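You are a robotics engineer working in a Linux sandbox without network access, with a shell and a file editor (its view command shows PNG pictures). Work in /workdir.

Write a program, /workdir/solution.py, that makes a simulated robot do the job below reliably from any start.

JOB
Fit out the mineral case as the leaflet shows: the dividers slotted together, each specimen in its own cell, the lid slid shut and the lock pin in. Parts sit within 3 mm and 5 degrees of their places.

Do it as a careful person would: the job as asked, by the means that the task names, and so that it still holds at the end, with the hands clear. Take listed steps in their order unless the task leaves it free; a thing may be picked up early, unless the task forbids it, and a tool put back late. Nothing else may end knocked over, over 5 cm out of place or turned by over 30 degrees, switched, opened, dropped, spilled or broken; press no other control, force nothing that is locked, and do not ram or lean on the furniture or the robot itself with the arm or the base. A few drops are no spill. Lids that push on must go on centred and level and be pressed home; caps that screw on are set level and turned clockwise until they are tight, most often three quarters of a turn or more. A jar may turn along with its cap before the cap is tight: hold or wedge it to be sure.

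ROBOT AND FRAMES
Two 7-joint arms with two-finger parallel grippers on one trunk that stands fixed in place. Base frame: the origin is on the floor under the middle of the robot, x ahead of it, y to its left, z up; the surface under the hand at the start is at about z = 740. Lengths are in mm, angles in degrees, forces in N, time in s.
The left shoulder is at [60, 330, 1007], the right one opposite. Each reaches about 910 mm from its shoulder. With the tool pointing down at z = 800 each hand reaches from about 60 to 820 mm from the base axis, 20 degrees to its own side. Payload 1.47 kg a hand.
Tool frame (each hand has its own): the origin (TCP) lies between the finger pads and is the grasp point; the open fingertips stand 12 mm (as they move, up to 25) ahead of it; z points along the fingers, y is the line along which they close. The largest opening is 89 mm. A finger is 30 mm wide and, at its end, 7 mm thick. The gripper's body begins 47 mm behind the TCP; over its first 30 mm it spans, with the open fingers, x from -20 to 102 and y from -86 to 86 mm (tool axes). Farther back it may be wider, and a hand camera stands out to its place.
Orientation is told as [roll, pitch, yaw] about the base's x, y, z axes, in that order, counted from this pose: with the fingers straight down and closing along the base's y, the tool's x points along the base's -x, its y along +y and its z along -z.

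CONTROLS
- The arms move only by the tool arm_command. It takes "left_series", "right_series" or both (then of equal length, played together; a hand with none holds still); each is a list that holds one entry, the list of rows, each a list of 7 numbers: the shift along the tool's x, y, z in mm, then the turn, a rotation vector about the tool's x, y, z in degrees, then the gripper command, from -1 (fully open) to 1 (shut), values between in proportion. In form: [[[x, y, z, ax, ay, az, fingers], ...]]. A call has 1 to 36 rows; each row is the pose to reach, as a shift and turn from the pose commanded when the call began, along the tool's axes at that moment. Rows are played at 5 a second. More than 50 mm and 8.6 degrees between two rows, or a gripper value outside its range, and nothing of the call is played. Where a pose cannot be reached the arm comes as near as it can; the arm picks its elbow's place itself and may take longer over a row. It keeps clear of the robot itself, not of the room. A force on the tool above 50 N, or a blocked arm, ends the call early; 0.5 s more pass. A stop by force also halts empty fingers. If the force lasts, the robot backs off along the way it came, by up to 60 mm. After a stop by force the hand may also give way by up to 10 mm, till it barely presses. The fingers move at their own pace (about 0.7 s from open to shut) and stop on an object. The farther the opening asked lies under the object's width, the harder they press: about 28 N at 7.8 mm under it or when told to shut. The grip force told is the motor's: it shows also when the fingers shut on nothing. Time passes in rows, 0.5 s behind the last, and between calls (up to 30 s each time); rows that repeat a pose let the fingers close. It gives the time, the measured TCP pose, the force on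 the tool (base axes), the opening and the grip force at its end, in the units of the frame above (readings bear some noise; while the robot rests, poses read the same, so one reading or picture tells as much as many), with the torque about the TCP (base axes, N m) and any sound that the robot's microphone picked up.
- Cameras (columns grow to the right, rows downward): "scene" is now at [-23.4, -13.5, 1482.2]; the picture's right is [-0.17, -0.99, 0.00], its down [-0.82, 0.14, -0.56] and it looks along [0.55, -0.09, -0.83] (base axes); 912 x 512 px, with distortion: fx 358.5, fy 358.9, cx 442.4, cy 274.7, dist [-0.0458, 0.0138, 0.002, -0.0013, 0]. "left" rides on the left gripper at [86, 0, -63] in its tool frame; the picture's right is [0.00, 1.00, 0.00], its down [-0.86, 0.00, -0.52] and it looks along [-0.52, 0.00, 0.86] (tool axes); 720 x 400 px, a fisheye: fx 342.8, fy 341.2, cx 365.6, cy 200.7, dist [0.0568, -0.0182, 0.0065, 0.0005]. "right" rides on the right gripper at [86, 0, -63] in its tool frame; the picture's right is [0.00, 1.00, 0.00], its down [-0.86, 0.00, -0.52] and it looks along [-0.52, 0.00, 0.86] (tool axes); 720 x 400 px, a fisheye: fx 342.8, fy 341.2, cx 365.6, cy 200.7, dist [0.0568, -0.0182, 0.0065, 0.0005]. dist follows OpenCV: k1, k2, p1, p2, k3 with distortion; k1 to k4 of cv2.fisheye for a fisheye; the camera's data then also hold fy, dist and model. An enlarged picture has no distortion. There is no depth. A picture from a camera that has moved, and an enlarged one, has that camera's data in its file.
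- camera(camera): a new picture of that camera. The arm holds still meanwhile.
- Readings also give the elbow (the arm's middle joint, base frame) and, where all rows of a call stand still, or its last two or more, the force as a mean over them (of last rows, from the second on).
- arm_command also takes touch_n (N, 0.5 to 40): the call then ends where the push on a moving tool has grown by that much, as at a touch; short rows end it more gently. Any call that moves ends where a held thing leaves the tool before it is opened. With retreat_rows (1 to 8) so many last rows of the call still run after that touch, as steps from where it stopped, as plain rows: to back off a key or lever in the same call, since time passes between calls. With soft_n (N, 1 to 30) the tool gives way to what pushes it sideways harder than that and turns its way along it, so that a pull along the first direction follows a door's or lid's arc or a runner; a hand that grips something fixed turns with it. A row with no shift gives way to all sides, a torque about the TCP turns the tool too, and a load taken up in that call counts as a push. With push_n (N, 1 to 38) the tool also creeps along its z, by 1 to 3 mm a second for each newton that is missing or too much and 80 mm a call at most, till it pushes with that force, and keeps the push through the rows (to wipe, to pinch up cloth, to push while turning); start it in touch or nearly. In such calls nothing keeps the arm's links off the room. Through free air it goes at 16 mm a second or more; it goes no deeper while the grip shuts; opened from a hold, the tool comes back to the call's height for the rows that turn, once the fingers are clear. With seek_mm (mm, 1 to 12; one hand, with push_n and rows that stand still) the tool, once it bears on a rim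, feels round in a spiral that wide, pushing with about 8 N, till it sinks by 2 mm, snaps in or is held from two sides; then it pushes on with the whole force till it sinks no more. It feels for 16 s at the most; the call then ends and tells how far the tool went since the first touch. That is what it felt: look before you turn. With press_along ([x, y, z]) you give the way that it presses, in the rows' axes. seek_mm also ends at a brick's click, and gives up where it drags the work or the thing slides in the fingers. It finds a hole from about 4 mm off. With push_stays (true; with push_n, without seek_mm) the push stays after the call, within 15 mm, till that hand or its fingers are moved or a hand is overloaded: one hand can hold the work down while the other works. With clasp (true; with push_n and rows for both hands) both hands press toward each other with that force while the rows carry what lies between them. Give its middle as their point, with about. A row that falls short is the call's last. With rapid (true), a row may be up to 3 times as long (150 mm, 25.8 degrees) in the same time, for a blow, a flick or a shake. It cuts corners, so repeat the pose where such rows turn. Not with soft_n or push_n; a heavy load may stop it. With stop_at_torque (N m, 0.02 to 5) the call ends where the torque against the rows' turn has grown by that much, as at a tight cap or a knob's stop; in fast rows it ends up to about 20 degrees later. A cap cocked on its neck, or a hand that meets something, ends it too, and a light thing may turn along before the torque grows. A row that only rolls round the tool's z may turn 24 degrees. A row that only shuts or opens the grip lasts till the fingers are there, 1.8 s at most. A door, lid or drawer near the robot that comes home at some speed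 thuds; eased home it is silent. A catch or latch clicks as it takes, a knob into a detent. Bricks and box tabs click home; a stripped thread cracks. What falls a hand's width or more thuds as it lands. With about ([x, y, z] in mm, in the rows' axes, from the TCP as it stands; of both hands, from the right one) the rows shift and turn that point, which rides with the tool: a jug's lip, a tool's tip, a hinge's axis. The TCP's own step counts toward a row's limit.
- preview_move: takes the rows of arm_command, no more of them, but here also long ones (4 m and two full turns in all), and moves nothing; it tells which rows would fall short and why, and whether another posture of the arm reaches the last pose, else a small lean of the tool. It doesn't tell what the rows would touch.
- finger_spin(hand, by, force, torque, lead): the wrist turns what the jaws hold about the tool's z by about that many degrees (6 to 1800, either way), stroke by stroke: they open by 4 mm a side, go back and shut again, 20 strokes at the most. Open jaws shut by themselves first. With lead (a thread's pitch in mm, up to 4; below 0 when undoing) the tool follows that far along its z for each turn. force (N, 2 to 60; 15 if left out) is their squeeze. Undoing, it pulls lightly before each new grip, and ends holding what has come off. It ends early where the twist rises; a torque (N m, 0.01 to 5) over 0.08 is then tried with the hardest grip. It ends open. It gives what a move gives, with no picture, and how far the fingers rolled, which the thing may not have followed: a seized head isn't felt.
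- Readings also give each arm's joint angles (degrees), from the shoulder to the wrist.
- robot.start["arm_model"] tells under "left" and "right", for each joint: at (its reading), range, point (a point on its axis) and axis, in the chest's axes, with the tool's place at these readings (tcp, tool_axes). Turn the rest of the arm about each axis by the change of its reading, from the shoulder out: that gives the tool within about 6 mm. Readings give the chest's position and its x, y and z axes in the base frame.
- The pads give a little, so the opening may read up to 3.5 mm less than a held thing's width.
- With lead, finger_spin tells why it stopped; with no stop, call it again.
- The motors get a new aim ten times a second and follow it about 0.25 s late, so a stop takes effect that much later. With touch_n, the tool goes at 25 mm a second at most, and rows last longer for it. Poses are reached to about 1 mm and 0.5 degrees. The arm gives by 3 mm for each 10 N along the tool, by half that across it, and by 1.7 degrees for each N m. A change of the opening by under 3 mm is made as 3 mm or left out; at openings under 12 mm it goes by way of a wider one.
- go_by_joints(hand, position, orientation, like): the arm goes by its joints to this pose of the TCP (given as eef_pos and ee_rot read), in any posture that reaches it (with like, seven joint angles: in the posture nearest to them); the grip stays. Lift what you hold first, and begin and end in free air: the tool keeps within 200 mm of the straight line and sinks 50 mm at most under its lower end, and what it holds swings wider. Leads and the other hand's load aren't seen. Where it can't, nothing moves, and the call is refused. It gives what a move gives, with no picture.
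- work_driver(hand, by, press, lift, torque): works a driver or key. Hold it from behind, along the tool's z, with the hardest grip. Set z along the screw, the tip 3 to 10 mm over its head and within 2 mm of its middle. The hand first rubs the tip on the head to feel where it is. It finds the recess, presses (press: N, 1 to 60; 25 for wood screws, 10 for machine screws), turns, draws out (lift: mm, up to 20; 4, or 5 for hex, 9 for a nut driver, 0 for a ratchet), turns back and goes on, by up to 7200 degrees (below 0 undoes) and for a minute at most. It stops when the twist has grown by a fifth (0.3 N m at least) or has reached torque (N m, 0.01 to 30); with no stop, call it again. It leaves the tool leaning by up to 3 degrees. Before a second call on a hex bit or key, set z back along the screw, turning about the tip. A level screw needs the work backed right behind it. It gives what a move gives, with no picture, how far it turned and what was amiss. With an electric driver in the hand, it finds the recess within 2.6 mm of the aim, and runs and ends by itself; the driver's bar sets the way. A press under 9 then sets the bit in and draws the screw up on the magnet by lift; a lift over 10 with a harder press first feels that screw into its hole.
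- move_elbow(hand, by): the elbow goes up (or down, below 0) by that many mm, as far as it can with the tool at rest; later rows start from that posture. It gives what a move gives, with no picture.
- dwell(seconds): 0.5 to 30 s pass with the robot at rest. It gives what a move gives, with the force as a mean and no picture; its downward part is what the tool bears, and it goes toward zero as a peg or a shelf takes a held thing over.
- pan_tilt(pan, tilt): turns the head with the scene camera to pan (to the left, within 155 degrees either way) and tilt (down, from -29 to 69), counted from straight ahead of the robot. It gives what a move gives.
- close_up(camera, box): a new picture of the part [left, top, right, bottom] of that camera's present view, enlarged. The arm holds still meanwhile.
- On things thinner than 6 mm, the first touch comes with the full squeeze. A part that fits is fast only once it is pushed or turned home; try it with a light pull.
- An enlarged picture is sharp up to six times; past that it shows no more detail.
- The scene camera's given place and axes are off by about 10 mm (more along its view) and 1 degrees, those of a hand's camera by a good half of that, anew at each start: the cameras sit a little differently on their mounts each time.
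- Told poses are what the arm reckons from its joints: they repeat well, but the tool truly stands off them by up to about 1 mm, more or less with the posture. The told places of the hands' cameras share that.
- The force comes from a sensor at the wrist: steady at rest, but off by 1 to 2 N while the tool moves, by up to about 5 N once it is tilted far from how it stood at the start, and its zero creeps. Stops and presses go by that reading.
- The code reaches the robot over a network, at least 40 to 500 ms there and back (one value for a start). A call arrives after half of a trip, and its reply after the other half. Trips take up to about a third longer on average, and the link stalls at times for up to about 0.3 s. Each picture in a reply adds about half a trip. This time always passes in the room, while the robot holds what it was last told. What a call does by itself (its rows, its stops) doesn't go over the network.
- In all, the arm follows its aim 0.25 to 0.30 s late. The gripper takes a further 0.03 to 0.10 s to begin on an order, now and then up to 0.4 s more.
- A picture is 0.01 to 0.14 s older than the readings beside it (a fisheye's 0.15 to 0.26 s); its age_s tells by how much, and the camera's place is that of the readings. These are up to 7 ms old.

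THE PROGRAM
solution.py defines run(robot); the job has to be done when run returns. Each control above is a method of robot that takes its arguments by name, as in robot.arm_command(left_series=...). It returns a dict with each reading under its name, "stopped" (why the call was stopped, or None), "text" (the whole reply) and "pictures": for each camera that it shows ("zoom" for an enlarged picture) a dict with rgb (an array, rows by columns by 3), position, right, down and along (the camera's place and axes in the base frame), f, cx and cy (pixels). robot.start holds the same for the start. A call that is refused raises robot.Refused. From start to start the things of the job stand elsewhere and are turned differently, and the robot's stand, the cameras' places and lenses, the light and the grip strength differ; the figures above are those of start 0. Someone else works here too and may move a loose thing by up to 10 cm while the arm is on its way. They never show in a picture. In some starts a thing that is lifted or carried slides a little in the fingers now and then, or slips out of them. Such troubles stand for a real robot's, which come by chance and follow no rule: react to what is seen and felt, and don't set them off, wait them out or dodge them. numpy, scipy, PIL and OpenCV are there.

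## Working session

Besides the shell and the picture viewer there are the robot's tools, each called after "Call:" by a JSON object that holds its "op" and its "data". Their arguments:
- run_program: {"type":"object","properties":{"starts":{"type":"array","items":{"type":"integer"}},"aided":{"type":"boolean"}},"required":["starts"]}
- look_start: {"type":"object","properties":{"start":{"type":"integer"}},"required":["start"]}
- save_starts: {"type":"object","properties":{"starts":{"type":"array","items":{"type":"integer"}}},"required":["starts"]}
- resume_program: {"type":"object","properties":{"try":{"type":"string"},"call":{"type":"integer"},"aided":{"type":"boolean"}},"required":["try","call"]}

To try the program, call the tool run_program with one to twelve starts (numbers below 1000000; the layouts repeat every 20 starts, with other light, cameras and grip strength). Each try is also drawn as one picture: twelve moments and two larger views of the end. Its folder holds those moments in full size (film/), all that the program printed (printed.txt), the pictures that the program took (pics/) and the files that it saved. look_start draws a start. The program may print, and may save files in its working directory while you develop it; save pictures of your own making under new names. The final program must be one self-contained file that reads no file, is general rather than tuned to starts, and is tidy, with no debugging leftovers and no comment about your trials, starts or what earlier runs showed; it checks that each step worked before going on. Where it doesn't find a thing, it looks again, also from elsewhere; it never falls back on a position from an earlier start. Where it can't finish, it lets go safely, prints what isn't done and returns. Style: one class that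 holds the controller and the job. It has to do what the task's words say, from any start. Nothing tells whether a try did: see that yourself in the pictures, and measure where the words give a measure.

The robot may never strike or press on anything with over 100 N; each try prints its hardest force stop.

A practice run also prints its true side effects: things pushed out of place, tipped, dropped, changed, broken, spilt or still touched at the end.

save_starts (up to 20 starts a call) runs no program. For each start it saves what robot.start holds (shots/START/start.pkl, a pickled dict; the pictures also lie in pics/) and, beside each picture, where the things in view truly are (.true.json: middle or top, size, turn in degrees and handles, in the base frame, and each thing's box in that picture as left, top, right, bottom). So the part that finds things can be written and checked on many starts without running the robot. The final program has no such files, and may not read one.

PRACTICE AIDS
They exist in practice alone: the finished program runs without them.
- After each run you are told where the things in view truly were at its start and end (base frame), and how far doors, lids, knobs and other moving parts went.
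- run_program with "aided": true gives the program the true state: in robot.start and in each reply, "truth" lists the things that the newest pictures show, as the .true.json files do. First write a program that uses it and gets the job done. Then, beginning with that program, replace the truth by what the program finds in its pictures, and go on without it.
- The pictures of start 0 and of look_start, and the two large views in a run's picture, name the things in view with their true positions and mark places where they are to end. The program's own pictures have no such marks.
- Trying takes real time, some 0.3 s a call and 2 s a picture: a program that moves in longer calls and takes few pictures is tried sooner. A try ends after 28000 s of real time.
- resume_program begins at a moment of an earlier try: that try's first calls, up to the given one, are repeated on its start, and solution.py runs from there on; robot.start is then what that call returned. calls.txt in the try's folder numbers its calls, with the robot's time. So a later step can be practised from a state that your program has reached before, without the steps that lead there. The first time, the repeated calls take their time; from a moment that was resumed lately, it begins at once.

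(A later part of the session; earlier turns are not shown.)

Call:
{"op": "run_program", "data": {"starts": [3,8], "aided": true}}

```text
start 3: the program ran to its end; ended at 380 s after 235 calls; force stops 0; side effects: none; picture: runs/018_start3/film.png
truly, at the start (base frame, mm): mineral case middle [434.0, -239.0, 765.0], turned -85.0 degrees; short divider middle [286.0, -504.0, 757.0], turned -94.0 degrees; short divider middle [315.0, -506.0, 757.0], turned -94.0 degrees; short divider middle [345.0, -508.0, 757.0], turned -94.0 degrees; long divider middle [375.0, -510.0, 757.0], turned -94.0 degrees; long divider middle [405.0, -512.0, 757.0], turned -94.0 degrees; pyrite specimen middle [467.0, 301.0, 755.0], turned -165.0 degrees; malachite specimen middle [263.0, 127.0, 755.0], turned 16.0 degrees; quartz specimen middle [550.0, 30.0, 755.0], turned -98.0 degrees; garnet specimen middle [586.0, -355.0, 753.0], turned -75.0 degrees; lapis specimen middle [270.0, -162.0, 754.0], turned 93.0 degrees; calcite specimen middle [440.0, 2.0, 753.0], turned -67.0 degrees; obsidian specimen middle [357.0, 105.0, 755.0], turned -49.0 degrees; sulphur specimen middle [334.0, -50.0, 755.0], turned -81.0 degrees; amethyst specimen middle [264.0, 43.0, 755.0], turned -28.0 degrees; galena specimen middle [538.0, 211.0, 754.0], turned 28.0 degrees
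truly, at the end (base frame, mm): mineral case middle [434.0, -239.0, 765.0], turned -85.0 degrees; short divider middle [286.0, -504.0, 757.0], turned -94.0 degrees; short divider middle [315.0, -506.0, 757.0], turned -94.0 degrees; short divider middle [345.0, -508.0, 757.0], turned -94.0 degrees; long divider middle [375.0, -510.0, 757.0], turned -94.0 degrees; long divider middle [405.0, -512.0, 757.0], turned -94.0 degrees; pyrite specimen middle [467.0, 301.0, 755.0], turned -165.0 degrees; malachite specimen middle [263.0, 127.0, 755.0], turned 16.0 degrees; quartz specimen middle [550.0, 30.0, 755.0], turned -98.0 degrees; garnet specimen middle [586.0, -355.0, 753.0], turned -75.0 degrees; lapis specimen middle [270.0, -162.0, 754.0], turned 93.0 degrees; calcite specimen middle [440.0, 2.0, 753.0], turned -67.0 degrees; obsidian specimen middle [357.0, 105.0, 755.0], turned -49.0 degrees; sulphur specimen middle [334.0, -50.0, 755.0], turned -81.0 degrees; amethyst specimen middle [264.0, 43.0, 755.0], turned -28.0 degrees; galena specimen middle [538.0, 211.0, 754.0], turned 28.0 degrees
prepare(): the left camera does not see the case.
prepare(): the left camera does not see the case.
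prepare(): the left camera does not see the case.
prepare(): the left camera does not see the case.
prepare(): the left camera does not see the case.
Not done: finding the case, divider 1, divider 2, divider 3, divider 4, divider 5, pyrite, malachite, quartz, garnet, lapis, calcite, obsidian, sulphur, amethyst, galena, rhodonite, amazonite, the lid, the pin

start 8: the program ran to its end; ended at 266 s after 148 calls; force stops 0; side effects: none; picture: runs/018_start8/film.png
truly, at the start (base frame, mm): mineral case middle [536.0, -159.0, 765.0], turned -87.0 degrees; short divider middle [390.0, -427.0, 757.0], turned -103.0 degrees; short divider middle [419.0, -434.0, 757.0], turned -103.0 degrees; short divider middle [448.0, -441.0, 757.0], turned -103.0 degrees; long divider middle [477.0, -447.0, 757.0], turned -103.0 degrees; long divider middle [507.0, -454.0, 757.0], turned -103.0 degrees; pyrite specimen middle [427.0, 339.0, 755.0], turned 51.0 degrees; malachite specimen middle [670.0, 235.0, 755.0], turned -96.0 degrees; quartz specimen middle [656.0, 312.0, 755.0], turned 118.0 degrees; garnet specimen middle [696.0, -135.0, 753.0], turned -154.0 degrees; lapis specimen middle [389.0, -33.0, 754.0], turned 174.0 degrees; calcite specimen middle [675.0, 22.0, 753.0], turned -66.0 degrees; obsidian specimen middle [560.0, 83.0, 755.0], turned -103.0 degrees; sulphur specimen middle [393.0, 231.0, 755.0], turned -100.0 degrees; amethyst specimen middle [469.0, 130.0, 755.0], turned -30.0 degrees; galena specimen middle [491.0, 215.0, 754.0], turned -135.0 degrees
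truly, at the end (base frame, mm): mineral case middle [536.0, -159.0, 765.0], turned -87.0 degrees; short divider middle [389.0, -427.0, 757.0], turned -103.0 degrees; short divider middle [418.0, -434.0, 757.0], turned -103.0 degrees; short divider middle [447.0, -441.0, 757.0], turned -103.0 degrees; long divider middle [484.0, -449.0, 755.0], turned -103.0 degrees; long divider middle [506.0, -454.0, 757.0], turned -103.0 degrees; pyrite specimen middle [427.0, 339.0, 755.0], turned 51.0 degrees; malachite specimen middle [670.0, 235.0, 755.0], turned -96.0 degrees; quartz specimen middle [656.0, 312.0, 755.0], turned 118.0 degrees; garnet specimen middle [696.0, -135.0, 753.0], turned -154.0 degrees; lapis specimen middle [389.0, -33.0, 754.0], turned 174.0 degrees; calcite specimen middle [675.0, 22.0, 753.0], turned -66.0 degrees; obsidian specimen middle [560.0, 83.0, 755.0], turned -103.0 degrees; sulphur specimen middle [393.0, 231.0, 755.0], turned -100.0 degrees; amethyst specimen middle [469.0, 130.0, 755.0], turned -30.0 degrees; galena specimen middle [491.0, 215.0, 754.0], turned -135.0 degrees
seat_divider(0,): it does not go into its slots.
seat_divider(0,): the fingers met something on their way down.
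seat_divider(0,): the fingers met something on their way down.
seat_divider(0,): the fingers met something on their way down.
seat_divider(0,): the fingers met something on their way down.
Not done: divider 1, divider 2, divider 3, divider 4, divider 5, pyrite, malachite, quartz, garnet, lapis, calcite, obsidian, sulphur, amethyst, galena, rhodonite, amazonite, the lid, the pin
```

```bash
cd /workdir && ls && cat build.sh && wc -l src/*.py && cat src/00_head.py src/10_init.py
```

```text
__pycache__
ba.py
build.sh
colours.pkl
dev.py
e1.py
e2.py
e3.py
e4.py
e5.py
e6.py
e7.py
e8.py
e9.py
f2.py
f3.py
fit.py
lab.py
lay.py
main.py
mon.py
off.py
pics
runs
shots
solution.py
src
start0
state.pkl
survey.pkl
t1.py
t10.py
t2.py
t3.py
t4.py
t5.py
t6.py
t7.py
t8.py
t9.py
xs.py
#!/bin/bash
cd /workdir; cat src/[0-9]*.py > main.py; python3 -c "import main"
  136 src/00_head.py
   23 src/10_init.py
  101 src/20_motion.py
   78 src/25_hands.py
   99 src/30_camera.py
   96 src/40_models.py
  152 src/50_fit.py
  172 src/60_table.py
  169 src/70_case.py
  254 src/80_job.py
 1280 total
"""Fits out the mineral case: dividers, twelve specimens, sliding lid and lock pin.

Every part is found by fitting a model of its edges to the pictures. The hand cameras are
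calibrated on the case, each part is looked at just before it is gripped and again in the
fingers, and each step is checked by touch or sight before the next one begins.

Poses are 4 x 4 matrices in mm, angles are in degrees. A part's frame has its origin on its
underside. The case's x points to the low wall that the lid enters over, its y to the back.
"""
from types import SimpleNamespace

import cv2
import numpy as np
from numpy.linalg import inv, norm
from scipy import fft, ndimage
from scipy.optimize import linear_sum_assignment
from scipy.sparse import csgraph, csr_matrix
from scipy.spatial.transform import Rotation


def rot(axis, angle):
    matrix = np.eye(4)
    matrix[:3, :3] = Rotation.from_euler(axis, angle, degrees=True).as_matrix()
    return matrix


def shift(x, y, z):
    matrix = np.eye(4)
    matrix[:3, 3] = x, y, z
    return matrix


def nudge(step):
    """The pose for a shift and a rotation vector."""
    matrix = shift(*step[:3])
    matrix[:3, :3] = Rotation.from_rotvec(step[3:6], degrees=True).as_matrix()
    return matrix


def step_of(pose):
    return np.r_[pose[:3, 3], Rotation.from_matrix(pose[:3, :3]).as_rotvec(degrees=True)]


def apply(pose, points):
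    return np.asarray(points, float) @ pose[:3, :3].T + pose[:3, 3]


def wrap(angle):
    return (angle + 180.0) % 360.0 - 180.0


def yaw_of(pose):
    return np.degrees(np.arctan2(-pose[0, 1], pose[1, 1]))


def tilt_of(pose):
    return np.degrees(np.arccos(np.clip(abs(pose[2, 2]), 0.0, 1.0)))


def flat(x, y, z, yaw):
    return shift(x, y, z) @ rot("z", yaw)


def tool_at(x, y, z, yaw, lean=0.0):
    """The tool pointing down; a positive lean raises the camera's side."""
    return flat(x, y, z, yaw) @ rot("y", 180.0 + lean)


def grips(x, y, z, turns, leans=(0,)):
    """Tool poses in a part's frame with the fingertips at this point of it."""
    return [tool_at(x, y, z + 12.0 * abs(np.sin(np.radians(lean))), turn, lean) @ shift(0, 0, -25)
            for lean in leans for turn in turns]


def corners(x, y, z=0.0):
    return np.array([(a, b, z) for a in x for b in y], float)


TABLE = 740.0
CRUISE = TABLE + 105.0
MAP_X, MAP_Y = np.arange(120.0, 1000.0, 5.0), np.arange(-900.0, 700.0, 5.0)
CARD_SLOPE = 0.5

SHOULDER = {"right": np.array([60.0, -330.0, 1007.0]), "left": np.array([60.0, 330.0, 1007.0])}
HOME = {hand: (tool_at(400, at[1], 1000, 180), (0, -27, 0, 137, 0, 70, 0)) for hand, at in SHOULDER.items()}
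PARKED = {"left": (tool_at(200, 640, 1050, 240), (-66, -27, 0, 129, 0, 78, -6)),
          "right": (tool_at(250, -560, 1050, 180), (0, -46, -34, 133, -24, 87, -24))}
WRIST_BACK, WRIST_SIDE, STRETCH, ROLL_LIMIT = 247.0, 76.0, (130.0, 634.0), 160.0
HAND = np.vstack([corners((-15, 15), (-30, 30), 25), corners((-30, 30), (-75, 75), -47),
                  corners((105,), (-30, 30), -47), corners((-50, 50), (-50, 50), -150)])
CAMERA_MOUNT = shift(86.0, 0.0, -63.0) @ rot("xyz", [-31.1, 0.0, 90.0])
FULL_GAP = 88.8
FINGERTIP = ([0.0, 6.5, 22.0, 44.0, 66.0, 89.0], [24.1, 24.8, 25.2, 23.6, 19.7, 13.0])

FLOOR, LEDGE, RIM = 7.0, 41.0, 51.0
CASE_OUTLINE = corners((-122.5, 122.5), (-92, 92))
PITCH, GRID_X = 54.0, -3.5
HOLE_X, HANDLE_TOP, LID_NOSE = 114.5, 18.0, -117.0
PIN_HEAD, PIN_SHAFT = 14.8, 27.5
PIN_SEAT = shift(HOLE_X, 0.0, LEDGE + HANDLE_TOP) @ rot("y", 90.0)
DIVIDER_LENGTH = {"long": 218.0, "short": 164.0}
DIVIDER_HEIGHT = 20.0
DIVIDER_SEATS = [("long", flat(GRID_X, y * PITCH, FLOOR, 0.0)) for y in (0.5, -0.5)] + [
    ("short", flat(GRID_X + x * PITCH, 0.0, FLOOR, 90.0)) for x in (-1, 0, 1)]
KEY = [["pyrite", "malachite", "quartz", "garnet"],
       ["lapis", "calcite", "obsidian", "sulphur"],
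       ["amethyst", "galena", "rhodonite", "amazonite"]]
CELLS = {name: shift(GRID_X + (column - 1.5) * PITCH, (1 - row) * PITCH, FLOOR)
         for row, names in enumerate(KEY) for column, name in enumerate(names)}

# Each mineral's red, green and blue, as logarithms of their ratios to those of its white base.
COLOURS = {"pyrite": (-0.26, -0.48, -1.21), "malachite": (-1.33, -0.45, -0.83), "quartz": (0.13, 0.15, 0.22),
           "garnet": (-0.56, -1.55, -1.5), "lapis": (-0.85, -0.59, 0.06), "calcite": (0.24, -0.03, -0.75),
           "obsidian": (-1.4, -1.4, -1.4), "sulphur": (0.05, -0.03, -1.36), "amethyst": (-0.51, -0.86, -0.2),
           "galena": (-0.9, -0.9, -0.85), "rhodonite": (0.17, -0.25, -0.07), "amazonite": (-0.48, 0.07, 0.08)}

# Grips, the better ones first. A specimen goes into its cell with the fingers closing from front to back.
SQUARE_GRIPS = grips(0, 2, 12, (0, 180))
SPECIMEN_GRIPS = (grips(0, 2, 12, (0, 180), (0, 10, 20, -15)) + grips(0, 2, 12, (90, 270), (0, 10, 20, -15))
                  + grips(0, 2, 12, range(0, 360, 30), (20, 30, 40)))
DIVIDER_GRIP = {kind: grips(75.0 - length / 2.0, 0, 6, (0,))[0] for kind, length in DIVIDER_LENGTH.items()}
LID_GRIPS = grips(HOLE_X, 0, 6, (-90, 90), (0, 10, 20, -10))
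WALL_GRIPS = grips(-118, 0, RIM - 10, (90, 270)) + [grip for y in (-87.5, 87.5)
                                                    for grip in grips(0, y, RIM - 10, (0, 180))]
PIN_GRIPS = grips(-7, 0, -5, (180, 0))
LEANING_PIN_GRIP = tool_at(-7, 0, 0, 180, 50) @ shift(9, 0, -17)

# How far a fit may move a pose: shifts along and turns about the part's own axes.
ON_TABLE = (10.0, 10.0, 0.0, 0.0, 0.0, 10.0)
NEARLY_LEVEL = (10.0, 10.0, 10.0, 1.0, 1.0, 10.0)
FLAT_ON_TABLE = (10.0, 10.0, 1.5, 0.0, 0.0, 10.0)


class MineralCaseJob:
    """The controller of both arms and the job that it does with them."""

    def __init__(self, robot):
        self.robot = robot
        self.reading = robot.start
        self.aim = {hand: self.told_pose(hand) for hand in SHOULDER}
        self.grip = {hand: self.gap(hand) for hand in SHOULDER}
        self.lens = dict(robot.start["pictures"])
        self.correction = {camera: np.zeros(7) for camera in ("scene", "left", "right")}
        self.models = {"lid": self.lid_model(), "specimen": self.specimen_model(), "pin": self.pin_model(),
                       "long": self.divider_model("long"), "short": self.divider_model("short")}
        self.active = None
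        self.load = None
        self.occupied = self.to_cards = None
        self.case = None
        self.loose = {}
        self.seated = []
        self.filled = []
        self.lid_on = False

    @staticmethod
    def require(condition, complaint):
        if not condition:
            raise RuntimeError(complaint)
```

```bash
cd /workdir && cat src/20_motion.py src/25_hands.py
```

```text
    # ---------------------------------------------------------------- motion

    def told_pose(self, hand):
        return (shift(*self.reading[f"{hand}_eef_pos"]) @ rot("xyz", self.reading[f"{hand}_ee_rot"])
                @ rot("y", 180.0))

    def gap(self, hand):
        return self.reading[f"{hand}_finger_gap"]

    def force(self, hand):
        return np.array(self.reading.get(f"{hand}_mean force", self.reading[f"{hand}_force"]))

    @staticmethod
    def fingertip(gap):
        """How far the fingertips stand ahead of the TCP at this opening."""
        return float(np.interp(gap, *FINGERTIP))

    def play(self, hand, poses, gap=None, **options):
        """Sends the poses as rows. Tells whether all of them were reached."""
        if gap is not None:
            self.grip[hand] = gap
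        fingers = float(np.clip(1.0 - 2.0 * self.grip[hand] / FULL_GAP, -1.0, 1.0))
        for first in range(0, len(poses), 36):
            batch = poses[first:first + 36]
            origin = inv(self.aim[hand])
            rows = [[*map(float, step_of(origin @ pose)), fingers] for pose in batch]
            self.reading = self.robot.arm_command(**{f"{hand}_series": [rows]}, **options)
            miss = step_of(inv(batch[-1]) @ self.told_pose(hand))
            short = bool(self.reading["stopped"]) or "out of reach" in self.reading["text"]
            adrift = norm(miss[:3]) > 8.0 or norm(miss[3:]) > 4.0
            self.aim[hand] = self.told_pose(hand) if short or adrift or "push_n" in options else batch[-1]
            if short or (adrift and "push_n" not in options):
                return False
        return True

    @staticmethod
    def between(start, end, stride, turn=7.0):
        """Evenly spaced poses on the straight way from one pose to another."""
        way = step_of(inv(start) @ end)
        count = int(np.ceil(max(norm(way[:3]) / stride, norm(way[3:]) / turn, 1.0)))
        return [start @ nudge(way * k / count) for k in range(1, count + 1)]

    def move(self, hand, *goals, stride=30.0, turn=7.0, gap=None, **options):
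        """Goes through the goals on straight lines."""
        poses = [self.aim[hand]]
        for goal in goals:
            poses += self.between(poses[-1], goal, stride, turn)
        return self.play(hand, poses[1:], gap, **options)

    def set_gap(self, hand, gap):
        self.play(hand, [self.aim[hand]] * 3, gap)
        return self.gap(hand)

    def rest(self, seconds=0.5):
        self.reading = self.robot.dwell(seconds=seconds)

    @staticmethod
    def bearing(hand, pose):
        offset = pose[:2, 3] - SHOULDER[hand][:2]
        return np.degrees(np.arctan2(offset[1], offset[0]))

    def roll(self, hand, pose):
        """The last joint's angle with the elbow up; it cannot pass through 180."""
        return wrap(180.0 - yaw_of(pose) + self.bearing(hand, pose))

    def sweep(self, hand, start, end, stride):
        """Like between, but the tool turns the way round that the last joint allows."""
        turn = (self.bearing(hand, end) - self.roll(hand, end)
                - self.bearing(hand, start) + self.roll(hand, start))
        unturned = rot("z", -turn)[:3, :3] @ end[:3, :3]
        lean = Rotation.from_matrix(unturned @ start[:3, :3].T).as_rotvec(degrees=True)
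        way = end[:3, 3] - start[:3, 3]
        count = int(np.ceil(max(norm(way) / stride, (abs(turn) + norm(lean)) / 8.0, 1.0)))
        poses = []
        for part in np.arange(1, count + 1) / count:
            pose = rot("z", turn * part) @ nudge(np.r_[0, 0, 0, lean * part]) @ start
            pose[:3, 3] = start[:3, 3] + way * part
            poses.append(pose)
        return poses

    def go_by_joints(self, hand, pose, like):
        angles = Rotation.from_matrix((pose @ rot("y", 180.0))[:3, :3]).as_euler("xyz", degrees=True)
        self.reading = self.robot.go_by_joints(hand=hand, position=pose[:3, 3].tolist(),
                                               orientation=angles.tolist(), like=list(like))
        self.aim[hand] = self.told_pose(hand)

    def travel(self, hand, goal, height, gap=None, stride=45.0):
        """Goes up to that height of the TCP if it is lower, across, and down to the goal."""
        start = self.aim[hand]
        up, over = (shift(0, 0, max(0.0, height - pose[2, 3])) @ pose for pose in (start, goal))
        poses = self.between(start, up, 25.0) if up[2, 3] > start[2, 3] + 1.0 else []
        poses += self.sweep(hand, up, over, stride)
        if over[2, 3] > goal[2, 3] + 1.0:
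            poses += self.between(over, goal, 25.0)
        return self.play(hand, poses, gap)

    def feel(self, hand, goal, force, stride=2.5):
        """Goes slowly toward the goal till it touches. Returns how far from it the tool stands."""
        self.move(hand, goal, stride=stride, touch_n=force)
        return norm(goal[:3, 3] - self.aim[hand][:3, 3])

    # ---------------------------------------------------------------- what the hands can do, and doing it

    def usable(self, hand, pose, spare=0.0):
        """Whether the arm reaches this pose with its elbow up, and the hand stays off the cards."""
        wrist = apply(pose, (0, 0, -WRIST_BACK)) - SHOULDER[hand]
        along = wrist @ pose[:3, 2]
        stretch = np.hypot(along, norm(wrist - along * pose[:3, 2]) - WRIST_SIDE)
        return (STRETCH[0] + spare < stretch < STRETCH[1] - spare
                and abs(self.roll(hand, pose)) < ROLL_LIMIT - spare / 2.0
                and self.clear_of_cards(apply(pose, HAND), 5.0 + spare))

    def choose(self, options, poses, hands=tuple(SHOULDER), spare=0.0):
        """The first grip with which a hand can hold a part at all these poses, and that hand."""
        for grip in options:
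            for hand in hands:
                if all(self.usable(hand, pose @ grip, spare) for pose in poses):
                    return hand, grip
        return None

    def viewpoint(self, hand, point, distance, turn=0.0, side=0.0):
        """A pose from which the hand's camera sees the point; the tool leans if the point is far."""
        target = shift(*point)
        for lean in (0, 10, 20, 30, 40, -15):
            pose = (target @ tool_at(0, 0, 0, 180.0 + self.bearing(hand, target), lean)
                    @ rot("z", turn) @ shift(0, side, -distance))
            if self.usable(hand, pose):
                return pose
        return None

    def park(self):
        """Takes the working arm out of the scene camera's view of the table."""
        if self.active:
            self.travel(self.active, HOME[self.active][0], CRUISE)
            self.go_by_joints(self.active, *PARKED[self.active])
            self.active = None

    def use(self, hand):
        """One arm works at a time; the other one is parked."""
        if hand != self.active:
            self.park()
            self.map_table()
            self.go_by_joints(hand, *HOME[hand])
            self.active = hand

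    def go(self, hand, pose, gap=None):
        self.use(hand)
        self.require(self.travel(hand, pose, CRUISE, gap), f"the {hand} hand did not get there")

    def grasp(self, hand, pose, widths, opening):
        """Comes in along the fingers and shuts them on something within these widths."""
        self.move(hand, pose @ shift(0, 0, -25))
        self.require(self.feel(hand, pose, 5.0, 4.0) < 3.0, "the fingers met something on their way down")
        self.shut(hand, widths, opening)

    def shut(self, hand, widths, opening):
        self.load = SimpleNamespace(origin=self.aim[hand], opening=opening)
        self.require(widths[0] < self.set_gap(hand, 0.0) < widths[1], "the fingers missed it")

    def lift(self, hand, height=25.0):
        self.require(self.move(hand, self.aim[hand] @ shift(0, 0, -height), stride=7.0), "it was lost as it was lifted")

    def carry(self, hand, pose):
        self.require(self.travel(hand, pose, CRUISE, stride=30.0) and self.gap(hand) > 1.5, "it was lost on the way")

    def release(self, hand, gap, retreat=60.0):
        self.set_gap(hand, gap)
        self.load = None
        start = self.aim[hand]
        self.play(hand, self.between(start, start @ shift(0, 0, -24), 8.0)
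                  + self.between(start @ shift(0, 0, -24), start @ shift(0, 0, -retreat), 25.0))

    def set_down(self, hand, pose):
        """Carries the load to this pose of the tool and leaves it there, if it bears on the table."""
        self.carry(hand, pose @ shift(0, 0, -45))
        self.feel(hand, pose @ shift(0, 0, -8), 4.0, 4.0)
        self.require(self.feel(hand, shift(0, 0, -2) @ pose, 3.0) < 12.0, "its place on the table is taken")
        self.release(hand, self.load.opening)
```

```bash
cd /workdir && cat src/30_camera.py src/40_models.py src/50_fit.py
```

```text
    # ---------------------------------------------------------------- cameras

    def view_of(self, camera, picture):
        axes = np.array([picture["right"], picture["down"], picture["along"]], float).T
        told = shift(*picture["position"])
        told[:3, :3] = Rotation.from_matrix(axes).as_matrix()
        rgb = np.asarray(picture["rgb"], np.float32)
        view = SimpleNamespace(
            camera=camera, told=told, rgb=rgb, tone=cv2.GaussianBlur(np.sqrt(rgb + 4.0), (0, 0), 0.9),
            focal=np.array([picture["f"], picture.get("fy", picture["f"])]),
            centre=np.array([picture["cx"], picture["cy"]]),
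            model=picture.get("model"), dist=picture.get("dist"), tool=None, gap=None)
        if camera != "scene":
            view.tool, view.gap = told @ inv(CAMERA_MOUNT), self.gap(camera)
        return view

    def look(self, camera, points=None, margin=12.0):
        """A new picture; with points, a close-up that holds them."""
        if points is None:
            picture = self.robot.camera(camera=camera)["pictures"][camera]
        else:
            whole = self.view_of(camera, self.lens[camera])
            if camera != "scene":
                whole.told = self.aim[camera] @ CAMERA_MOUNT
            pixels = self.project(whole, points)
            size = np.array(whole.rgb.shape[1::-1], float) - 1.0
            low = np.clip(pixels.min(0) - margin, 0.0, size - 60.0)
            high = np.clip(pixels.max(0) + margin, low + 60.0, size)
            picture = self.robot.close_up(camera=camera, box=[*map(float, low), *map(float, high)])
            picture = picture["pictures"]["zoom"]
        view = self.view_of(camera, picture)
        if camera != "scene" and norm(self.force(camera)) < 4.0:
            self.aim[camera] = view.tool
        return view

    def eye(self, view, correction=None):
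        correction = self.correction[view.camera] if correction is None else correction
        return view.told @ nudge(correction)

    def project(self, view, points, correction=None):
        correction = self.correction[view.camera] if correction is None else correction
        x, y, z = np.moveaxis(apply(inv(self.eye(view, correction)), points), -1, 0)
        if view.model == "fisheye":
            radius = np.hypot(x, y) + 1e-9
            angle = np.arctan2(radius, z)
            scale = angle * np.polyval([*view.dist[::-1], 1.0], angle ** 2) / radius
            x, y = x * scale, y * scale
        else:
            z = np.maximum(z, 1e-3)
            x, y = x / z, y / z
            if view.model:
                k1, k2, p1, p2, k3 = view.dist
                r2 = x * x + y * y
                scale = np.polyval([k3, k2, k1, 1.0], r2)
                x, y = (x * scale + 2 * p1 * x * y + p2 * (r2 + 2 * x * x),
                        y * scale + 2 * p2 * x * y + p1 * (r2 + 2 * y * y))
        return np.stack([x, y], -1) * view.focal * (1.0 + correction[6] / 100.0) + view.centre

    def sample(self, view, points, image=None):
        """The picture's values at a 2-d array of points, and which of them it shows."""
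        pixels = self.project(view, points).astype(np.float32)
        image = view.rgb if image is None else image
        values = cv2.remap(image, pixels[..., 0], pixels[..., 1], cv2.INTER_LINEAR,
                           borderMode=cv2.BORDER_REPLICATE)
        return values, self.shows(view, points, pixels)

    def shows(self, view, points, pixels, border=3.0):
        size = np.array(view.rgb.shape[1::-1])
        shown = ((pixels > border) & (pixels < size - 1 - border)).all(-1)
        if view.tool is not None:
            to_tool = inv(view.tool)
            shown[shown] = ~self.hidden(apply(to_tool, points[shown]), apply(to_tool, self.eye(view)[:3, 3]),
                                        self.finger_boxes(view.gap), -1.0)
        return shown

    def finger_boxes(self, gap):
        tip, half = self.fingertip(gap), gap / 2.0
        boxes = [(-20, 20, -55, 55, -120, -47)]
        for side in (-1, 1):
            boxes += [(-15, 15, side * half, side * (half + 12), tip - 42, tip),
                      (-15, 15, side * (half + 3), side * (half + 50), -60, tip - 42)]
        return boxes

    @staticmethod
    def hidden(points, eye, boxes, shrink=0.5):
        """Which points have one of the boxes between them and the eye."""
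        blocked = np.zeros(len(points), bool)
        rate = 1.0 / (eye - points + 1e-9)
        for box in np.array(boxes, float).reshape(-1, 3, 2):
            first, second = (box.min(1) + shrink - points) * rate, (box.max(1) - shrink - points) * rate
            enter, leave = np.minimum(first, second).max(1), np.maximum(first, second).min(1)
            blocked |= (leave > np.maximum(enter, 0.0)) & (enter < 1.0)
        return blocked

    @staticmethod
    def lattice(pose, xs, ys, z=0.0):
        x, y = np.meshgrid(xs, ys)
        return apply(pose, np.stack([x, y, np.full_like(x, z, float)], -1))

    # ---------------------------------------------------------------- edge models of the parts

    @staticmethod
    def edge_model(edges, boxes, channel=None, turned=False):
        """Samples edges (start, end, spacing, and perhaps the side from which alone it counts).
        With a colour channel, the part is taken to be the brighter side in it, which lies to the
        left of each edge as seen from above."""
        points, along, facing, index = [], [], [], []
        for number, (start, end, spacing, *side) in enumerate(edges):
            start, way = np.array(start, float), np.subtract(end, start)
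            count = max(1, round(norm(way) / spacing))
            points.append(start + np.outer((np.arange(count) + 0.5) / count, way))
            along += [way / norm(way)] * count
            facing += [side[0] if side else np.zeros(3)] * count
            index += [number] * count
        return SimpleNamespace(points=np.vstack(points), along=np.array(along), facing=np.array(facing),
                               index=np.array(index), boxes=boxes, channel=channel, turned=turned)

    @staticmethod
    def outline(edges, bottom):
        """Turns top edges into the silhouette of a slab: where its side shows, the bottom edge counts."""
        both = []
        for start, end, spacing in edges:
            outward = np.cross(np.subtract(end, start), (0, 0, 1))
            both += [(start, end, spacing, -outward), ((*start[:2], bottom), (*end[:2], bottom), spacing, outward)]
        return both

    @staticmethod
    def rectangle(x0, x1, y0, y1, z, spacing, inset=0.0):
        return [((x0 + inset, y0, z), (x1 - inset, y0, z), spacing),
                ((x1, y0 + inset, z), (x1, y1 - inset, z), spacing),
                ((x1 - inset, y1, z), (x0 + inset, y1, z), spacing),
                ((x0, y1 - inset, z), (x0, y0 + inset, z), spacing)]

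    def case_model(self):
        """The case with what has been put into it so far."""
        top = FLOOR + DIVIDER_HEIGHT
        edges = [((-122.5, -89, RIM), (-122.5, 89, RIM), 5), ((-113.5, -80, RIM), (-113.5, 80, RIM), 5)]
        boxes = [(-122.5, -113.5, -92, 92, 0, RIM), (106.5, 122.5, -92, 92, 0, LEDGE)]
        for side in (-1, 1):
            edges += [((-120, side * 92, RIM), (120, side * 92, RIM), 5),
                      ((-111, side * 83, RIM), (102, side * 83, RIM), 5)]
            boxes += [(-122.5, 122.5, side * 83, side * 92, 0, LEDGE), (-122.5, 122.5, side * 87, side * 92, 0, RIM),
                      (-122.5, 105, side * 83, side * 92, 46, RIM)]
        if self.lid_on:
            return self.edge_model(edges, boxes + [(106.5, 122.5, -86, 86, LEDGE, LEDGE + HANDLE_TOP)])
        edges += [((x, -80, LEDGE), (x, 80, LEDGE), 4) for x in (106.5, 122.5)]
        edges += self.rectangle(HOLE_X - 2.8, HOLE_X + 2.8, -2.8, 2.8, LEDGE, 1.2, 1.0)
        for name, cell in CELLS.items():
            x, y = cell[:2, 3]
            if name in self.filled:
                boxes += [(x - 25, x + 25, y - 25, y + 25, 0, FLOOR + 4), (x - 14, x + 14, y - 12, y + 16, 0, 35)]
            for turn in (0, 90, 180, 270):
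                side = flat(x, y, 0.0, turn)
                beyond = apply(side, (PITCH, 0, 0))
                if abs(beyond[0] - GRID_X) > 100 or abs(beyond[1]) > 80:
                    edges += [(apply(side, (out, -19, z)), apply(side, (out, 19, z)), 5)
                              for out, z in ((25, FLOOR), (29, top))]
                    boxes.append(apply(side, [(25, -25, 0), (29, 25, top - 4)]).T.ravel())
        for kind, seat in (DIVIDER_SEATS[k] for k in self.seated):
            half = DIVIDER_LENGTH[kind] / 2.0
            for middle in np.arange(28.0 - half, half, PITCH):
                edges += [(apply(seat, (middle - 20, y, DIVIDER_HEIGHT)), apply(seat, (middle + 20, y, DIVIDER_HEIGHT)), 8)
                          for y in (-2, 2)]
            boxes.append(apply(seat, [(-half, -2, 0), (half, 2, DIVIDER_HEIGHT)]).T.ravel())
        return self.edge_model(edges, boxes)

    def lid_model(self):
        edges = [((-117, -80, 3), (-117, 80, 3), 5), ((-99.7, -67, 4), (-99.7, 67, 4), 5)]
        edges += self.rectangle(106.5, 122.5, -86, 86, HANDLE_TOP, 3, 2)
        edges += self.rectangle(HOLE_X - 2.6, HOLE_X + 2.6, -2.6, 2.6, HANDLE_TOP, 0.4, 2.0)
        for side in (-1, 1):
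            edges += [((-98, side * y, 4), (104, side * y, 4), 5) for y in (69.3, 86)]
        return self.edge_model(edges, [(106.5, 122.5, -86, 86, 0, HANDLE_TOP)])

    def divider_model(self, kind):
        half, top = DIVIDER_LENGTH[kind] / 2.0, DIVIDER_HEIGHT
        stops = [-half, -58, -50, -4, 4, 50, 58, half] if kind == "long" else [-half, half]
        edges = []
        for start, end in zip(stops[::2], stops[1::2]):
            edges += [((start + 1, -2, top), (end - 1, -2, top), 3), ((end - 1, 2, top), (start + 1, 2, top), 3)]
            for x, side in ((start, -1), (end, 1)):
                edges.append(((x, -0.8 * side, top), (x, 0.8 * side, top), 0.2 if abs(x) == half else 0.5))
        return self.edge_model(edges, [(-half, half, -2, 2, 0, top)], channel=(0, 1, 0))

    def specimen_model(self):
        return self.edge_model(self.outline(self.rectangle(-23.5, 23.5, -23.5, 23.5, 4.0, 1.2, 1.0), 0.0),
                               [(-12, 12, -12, 12, 4, 26)], channel=(0, 0, 1))

    def pin_model(self):
        profile = [(-14.8, 0.0), (-14.0, 3.5), (-12.0, 7.0), (-0.5, 7.0), (0.5, 2.25), (23.5, 2.25), (27.5, 1.0), (27.6, 0.0)]
        edges = []
        for (x0, r0), (x1, r1), spacing in zip(profile, profile[1:], (2, 2, 0.7, 2, 0.8, 0.5, 0.4)):
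            edges += [((x0, -r0, 0), (x1, -r1, 0), spacing), ((x1, r1, 0), (x0, r0, 0), spacing)]
        return self.edge_model(edges, [], channel=(0, 1, -1), turned=True)

    # ---------------------------------------------------------------- fitting models to pictures

    def in_sight(self, model, eye):
        """Which of a model's points count for an eye at this place in the model's frame."""
        return (((eye - model.points) * model.facing).sum(1) >= 0.0) & ~self.hidden(model.points, eye, model.boxes)

    def match_edges(self, view, model, pose, reach):
        """For each model point in sight, the likeliest edge within reach (mm) across it."""
        eye = apply(inv(pose), self.eye(view)[:3, 3])
        to_eye = rot("x", np.degrees(np.arctan2(-eye[1], eye[2])) if model.turned else 0.0)
        points = apply(to_eye, model.points)
        pixels = self.project(view, apply(pose, points))
        keep = self.shows(view, apply(pose, points), pixels, 6.0) & self.in_sight(model, eye)
        if keep.sum() < 4:
            return None
        points, pixels = points[keep], pixels[keep]
        tangent = self.project(view, apply(pose, points + 0.5 * apply(to_eye, model.along[keep]))) - pixels
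        tangent /= norm(tangent, axis=1)[:, None] + 1e-9
        normal = np.c_[tangent[:, 1], -tangent[:, 0]]
        scale = view.focal[0] / norm(points - eye, axis=1)
        span = reach * scale.mean() + 1.5
        offsets = np.arange(-np.ceil(span) - 1.0, np.ceil(span) + 1.1, 0.5)
        profile = 0.0
        for along in np.linspace(-1.0, 1.0, 3) * np.clip(0.6 * scale.mean(), 1.0, 3.0):
            at = (pixels[:, None] + offsets[:, None] * normal[:, None] + along * tangent[:, None]).astype(np.float32)
            profile = profile + cv2.remap(view.tone, at[..., 0], at[..., 1], cv2.INTER_CUBIC,
                                          borderMode=cv2.BORDER_REPLICATE) / 3.0
        change, offsets = profile[:, 2:] - profile[:, :-2], offsets[1:-1]
        strength = norm(change, axis=-1)
        peaks = (strength[:, 1:-1] >= strength[:, 2:]) & (strength[:, 1:-1] > strength[:, :-2])
        if model.channel is not None:
            peaks &= change[:, 1:-1] @ model.channel > 0.0
        merit = peaks * strength[:, 1:-1] * np.exp(-0.5 * (offsets[1:-1] / (0.7 * span)) ** 2)
        rows, best = np.arange(len(merit)), merit.argmax(1) + 1
        before, at_peak, after = (strength[rows, best + k] for k in (-1, 0, 1))
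        offset = offsets[best] + 0.25 * np.clip((before - after) / np.minimum(before - 2 * at_peak + after, -1e-6), -2, 2)
        found = peaks.any(1) & (at_peak > max(0.15, 2.0 * np.percentile(strength, 25)))
        return SimpleNamespace(view=view, points=points, index=model.index[keep], normal=normal,
                               pixels=pixels + normal * offset[:, None], scale=scale, found=found)

    def misses(self, match, pose, correction=None):
        """The distances in mm from the model's edges to the matched ones."""
        off = self.project(match.view, apply(pose, match.points), correction) - match.pixels
        return (off * match.normal).sum(1) / match.scale

    @staticmethod
    def solve(residuals, values, spread, weight, tolerance):
        """Robust Gauss-Newton steps; spread says how far each value is expected to be from zero."""
        spread = np.asarray(spread, float)
        free = np.flatnonzero(spread)
        values, error = values.copy(), residuals(values)
        slopes = np.stack([(residuals(values + 0.01 * np.eye(len(values))[k]) - error) / 0.01 for k in free], 1)
        stiffness = (0.3 / spread[free]) ** 2
        for _ in range(8):
            weighted = slopes.T * weight / (1.0 + (error / tolerance) ** 2)
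            step = np.linalg.solve(weighted @ slopes + np.diag(stiffness), -weighted @ error - stiffness * values[free])
            values[free] += step
            error = error + slopes @ step
        return values

    def track(self, model, pose, views, spread=ON_TABLE, reach=3.0, pivot=(0.0, 0.0, 0.0)):
        """Pulls a pose onto the pictures' edges. Its score is the share of points that then agree."""
        def moved(values):
            return pose @ shift(*pivot) @ nudge(values) @ shift(*np.negative(pivot))

        values = np.zeros(6)
        for distance in (reach, 0.7 * reach, 0.5 * reach, 1.0, 0.7):
            matches = [match for view in views if (match := self.match_edges(view, model, moved(values), distance))]
            if not matches:
                return SimpleNamespace(pose=pose, score=0.0, seen=0, agree=np.zeros(0, bool), index=np.zeros(0, int))
            found = np.concatenate([match.found for match in matches])
            values = self.solve(lambda trial: np.concatenate([self.misses(match, moved(trial)) for match in matches]),
                                values, spread, found, 0.25 * distance)
        agree = np.concatenate([match.found & (abs(self.misses(match, moved(values))) < 0.3 + 0.5 / match.scale)
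                                for match in matches])
        return SimpleNamespace(pose=moved(values), score=agree.mean(), seen=len(agree), agree=agree,
                               index=np.concatenate([match.index for match in matches]))

    def edge_field(self, views, points, cell, channel):
        """Edge directions on a lattice as complex numbers: of the gradient if a channel is given,
        else at twice its angle, which leaves out which side is the brighter."""
        total, count = 0.0, 0.0
        for view in views:
            blur = 0.4 * cell * view.focal[0] / norm(points.mean((0, 1)) - view.told[:3, 3])
            tone, shown = self.sample(view, points, cv2.GaussianBlur(view.tone, (0, 0), max(blur, 0.3)))
            slope = (cv2.Sobel(tone, cv2.CV_32F, 1, 0) + 1j * cv2.Sobel(tone, cv2.CV_32F, 0, 1)) / 8.0
            if channel is None:
                field = (slope ** 2).sum(-1)
                field /= abs(field) + 0.06
            else:
                field = slope @ np.float32(channel)
                field /= abs(field) + 0.35
            total, count = total + field * shown, count + shown
        return (total / np.maximum(count, 1)).astype(np.complex64)

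    def search(self, model, views, frame, span, yaws, cell, count=1, apart=6.0):
        """The poses in the frame's xy plane, within span of its origin, where the model's level
        edges correlate best with the pictures; the best comes first."""
        level = abs(model.along[:, 2]) < 0.1
        spots = model.points[level, 0] + 1j * model.points[level, 1]
        across = 1j * (model.along[level, 0] + 1j * model.along[level, 1])
        heights = np.round(model.points[level, 2] / 2.0)
        extent = np.broadcast_to(span, 2)
        size = [fft.next_fast_len(int(2 * (half + abs(spots).max()) / cell) + 4) for half in extent]
        xs, ys = ((np.arange(n) - n // 2) * cell for n in size)
        layers = [(chosen, fft.fft2(self.edge_field(
            views, self.lattice(frame, xs, ys, model.points[level, 2][chosen].mean()), cell, model.channel)))
            for chosen in (heights == height for height in np.unique(heights))]
        inside = (abs(xs) <= extent[0]) & (abs(ys) <= extent[1])[:, None]
        power = 2 if model.channel is None else 1
        candidates = []
        for yaw in yaws:
            turn, spectrum = np.exp(1j * np.radians(yaw)), 0.0
            shown = self.in_sight(model, apply(inv(frame @ rot("z", yaw)), self.eye(views[0])[:3, 3]))[level]
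            for layer, field in layers:
                chosen = layer & shown
                at = spots[chosen] * turn / cell
                template = np.zeros(field.shape, np.complex64)
                np.add.at(template, (np.round(at.imag).astype(int), np.round(at.real).astype(int)),
                          (across[chosen] * turn) ** power)
                spectrum = spectrum + field * fft.fft2(template).conj()
            score = np.where(inside, fft.ifft2(spectrum).real / shown.sum(), -1.0).astype(np.float32)
            rows, columns = np.nonzero(inside & (score >= cv2.dilate(score, np.ones((5, 5), np.uint8))))
            best = np.argsort(-score[rows, columns])[:count]
            candidates += [(score[r, c], xs[c] + 1j * ys[r], turn) for r, c in zip(rows[best], columns[best])]
        kept = []
        for score, place, turn in sorted(candidates, key=lambda candidate: -candidate[0]):
            if all(abs(place - other) + abs(turn - other_turn) * abs(spots).max() > apart for _, other, other_turn in kept):
                kept.append((score, place, turn))
                if len(kept) == count:
                    break
        return [SimpleNamespace(pose=frame @ flat(place.real, place.imag, 0.0, np.angle(turn, deg=True)), match=score)
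                for score, place, turn in kept]

    def find(self, model, views, frame, span, yaws, cell, tries=4, spread=ON_TABLE):
        """The best fit that tracking makes of the search's best candidates."""
        fits = [self.track(model, candidate.pose, views, spread, reach=2.5 * max(cell, 1.0))
                for candidate in self.search(model, views, frame, span, yaws, cell, tries)]
        return max(fits, key=lambda fit: fit.score * np.sqrt(fit.seen))

    def adjust_camera(self, camera, model, pose, sightings, pose_spread, camera_spread):
        """Corrects a camera's mount and focal length, and the model's pose, so that all views agree.
        A sighting is a view with the pose at which the model fits that view alone."""
        values = np.r_[np.zeros(6), self.correction[camera]]
        matches = [self.match_edges(view, model, own, 0.8) for view, own in sightings]
        for tolerance in (8.0, 2.0, 0.6, 0.3, 0.3):
            values = self.solve(
                lambda trial: np.concatenate([self.misses(match, pose @ nudge(trial), trial[6:]) for match in matches]),
                values, np.r_[pose_spread, camera_spread], np.concatenate([match.found for match in matches]), tolerance)
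        self.correction[camera] = values[6:]
        return pose @ nudge(values)
```

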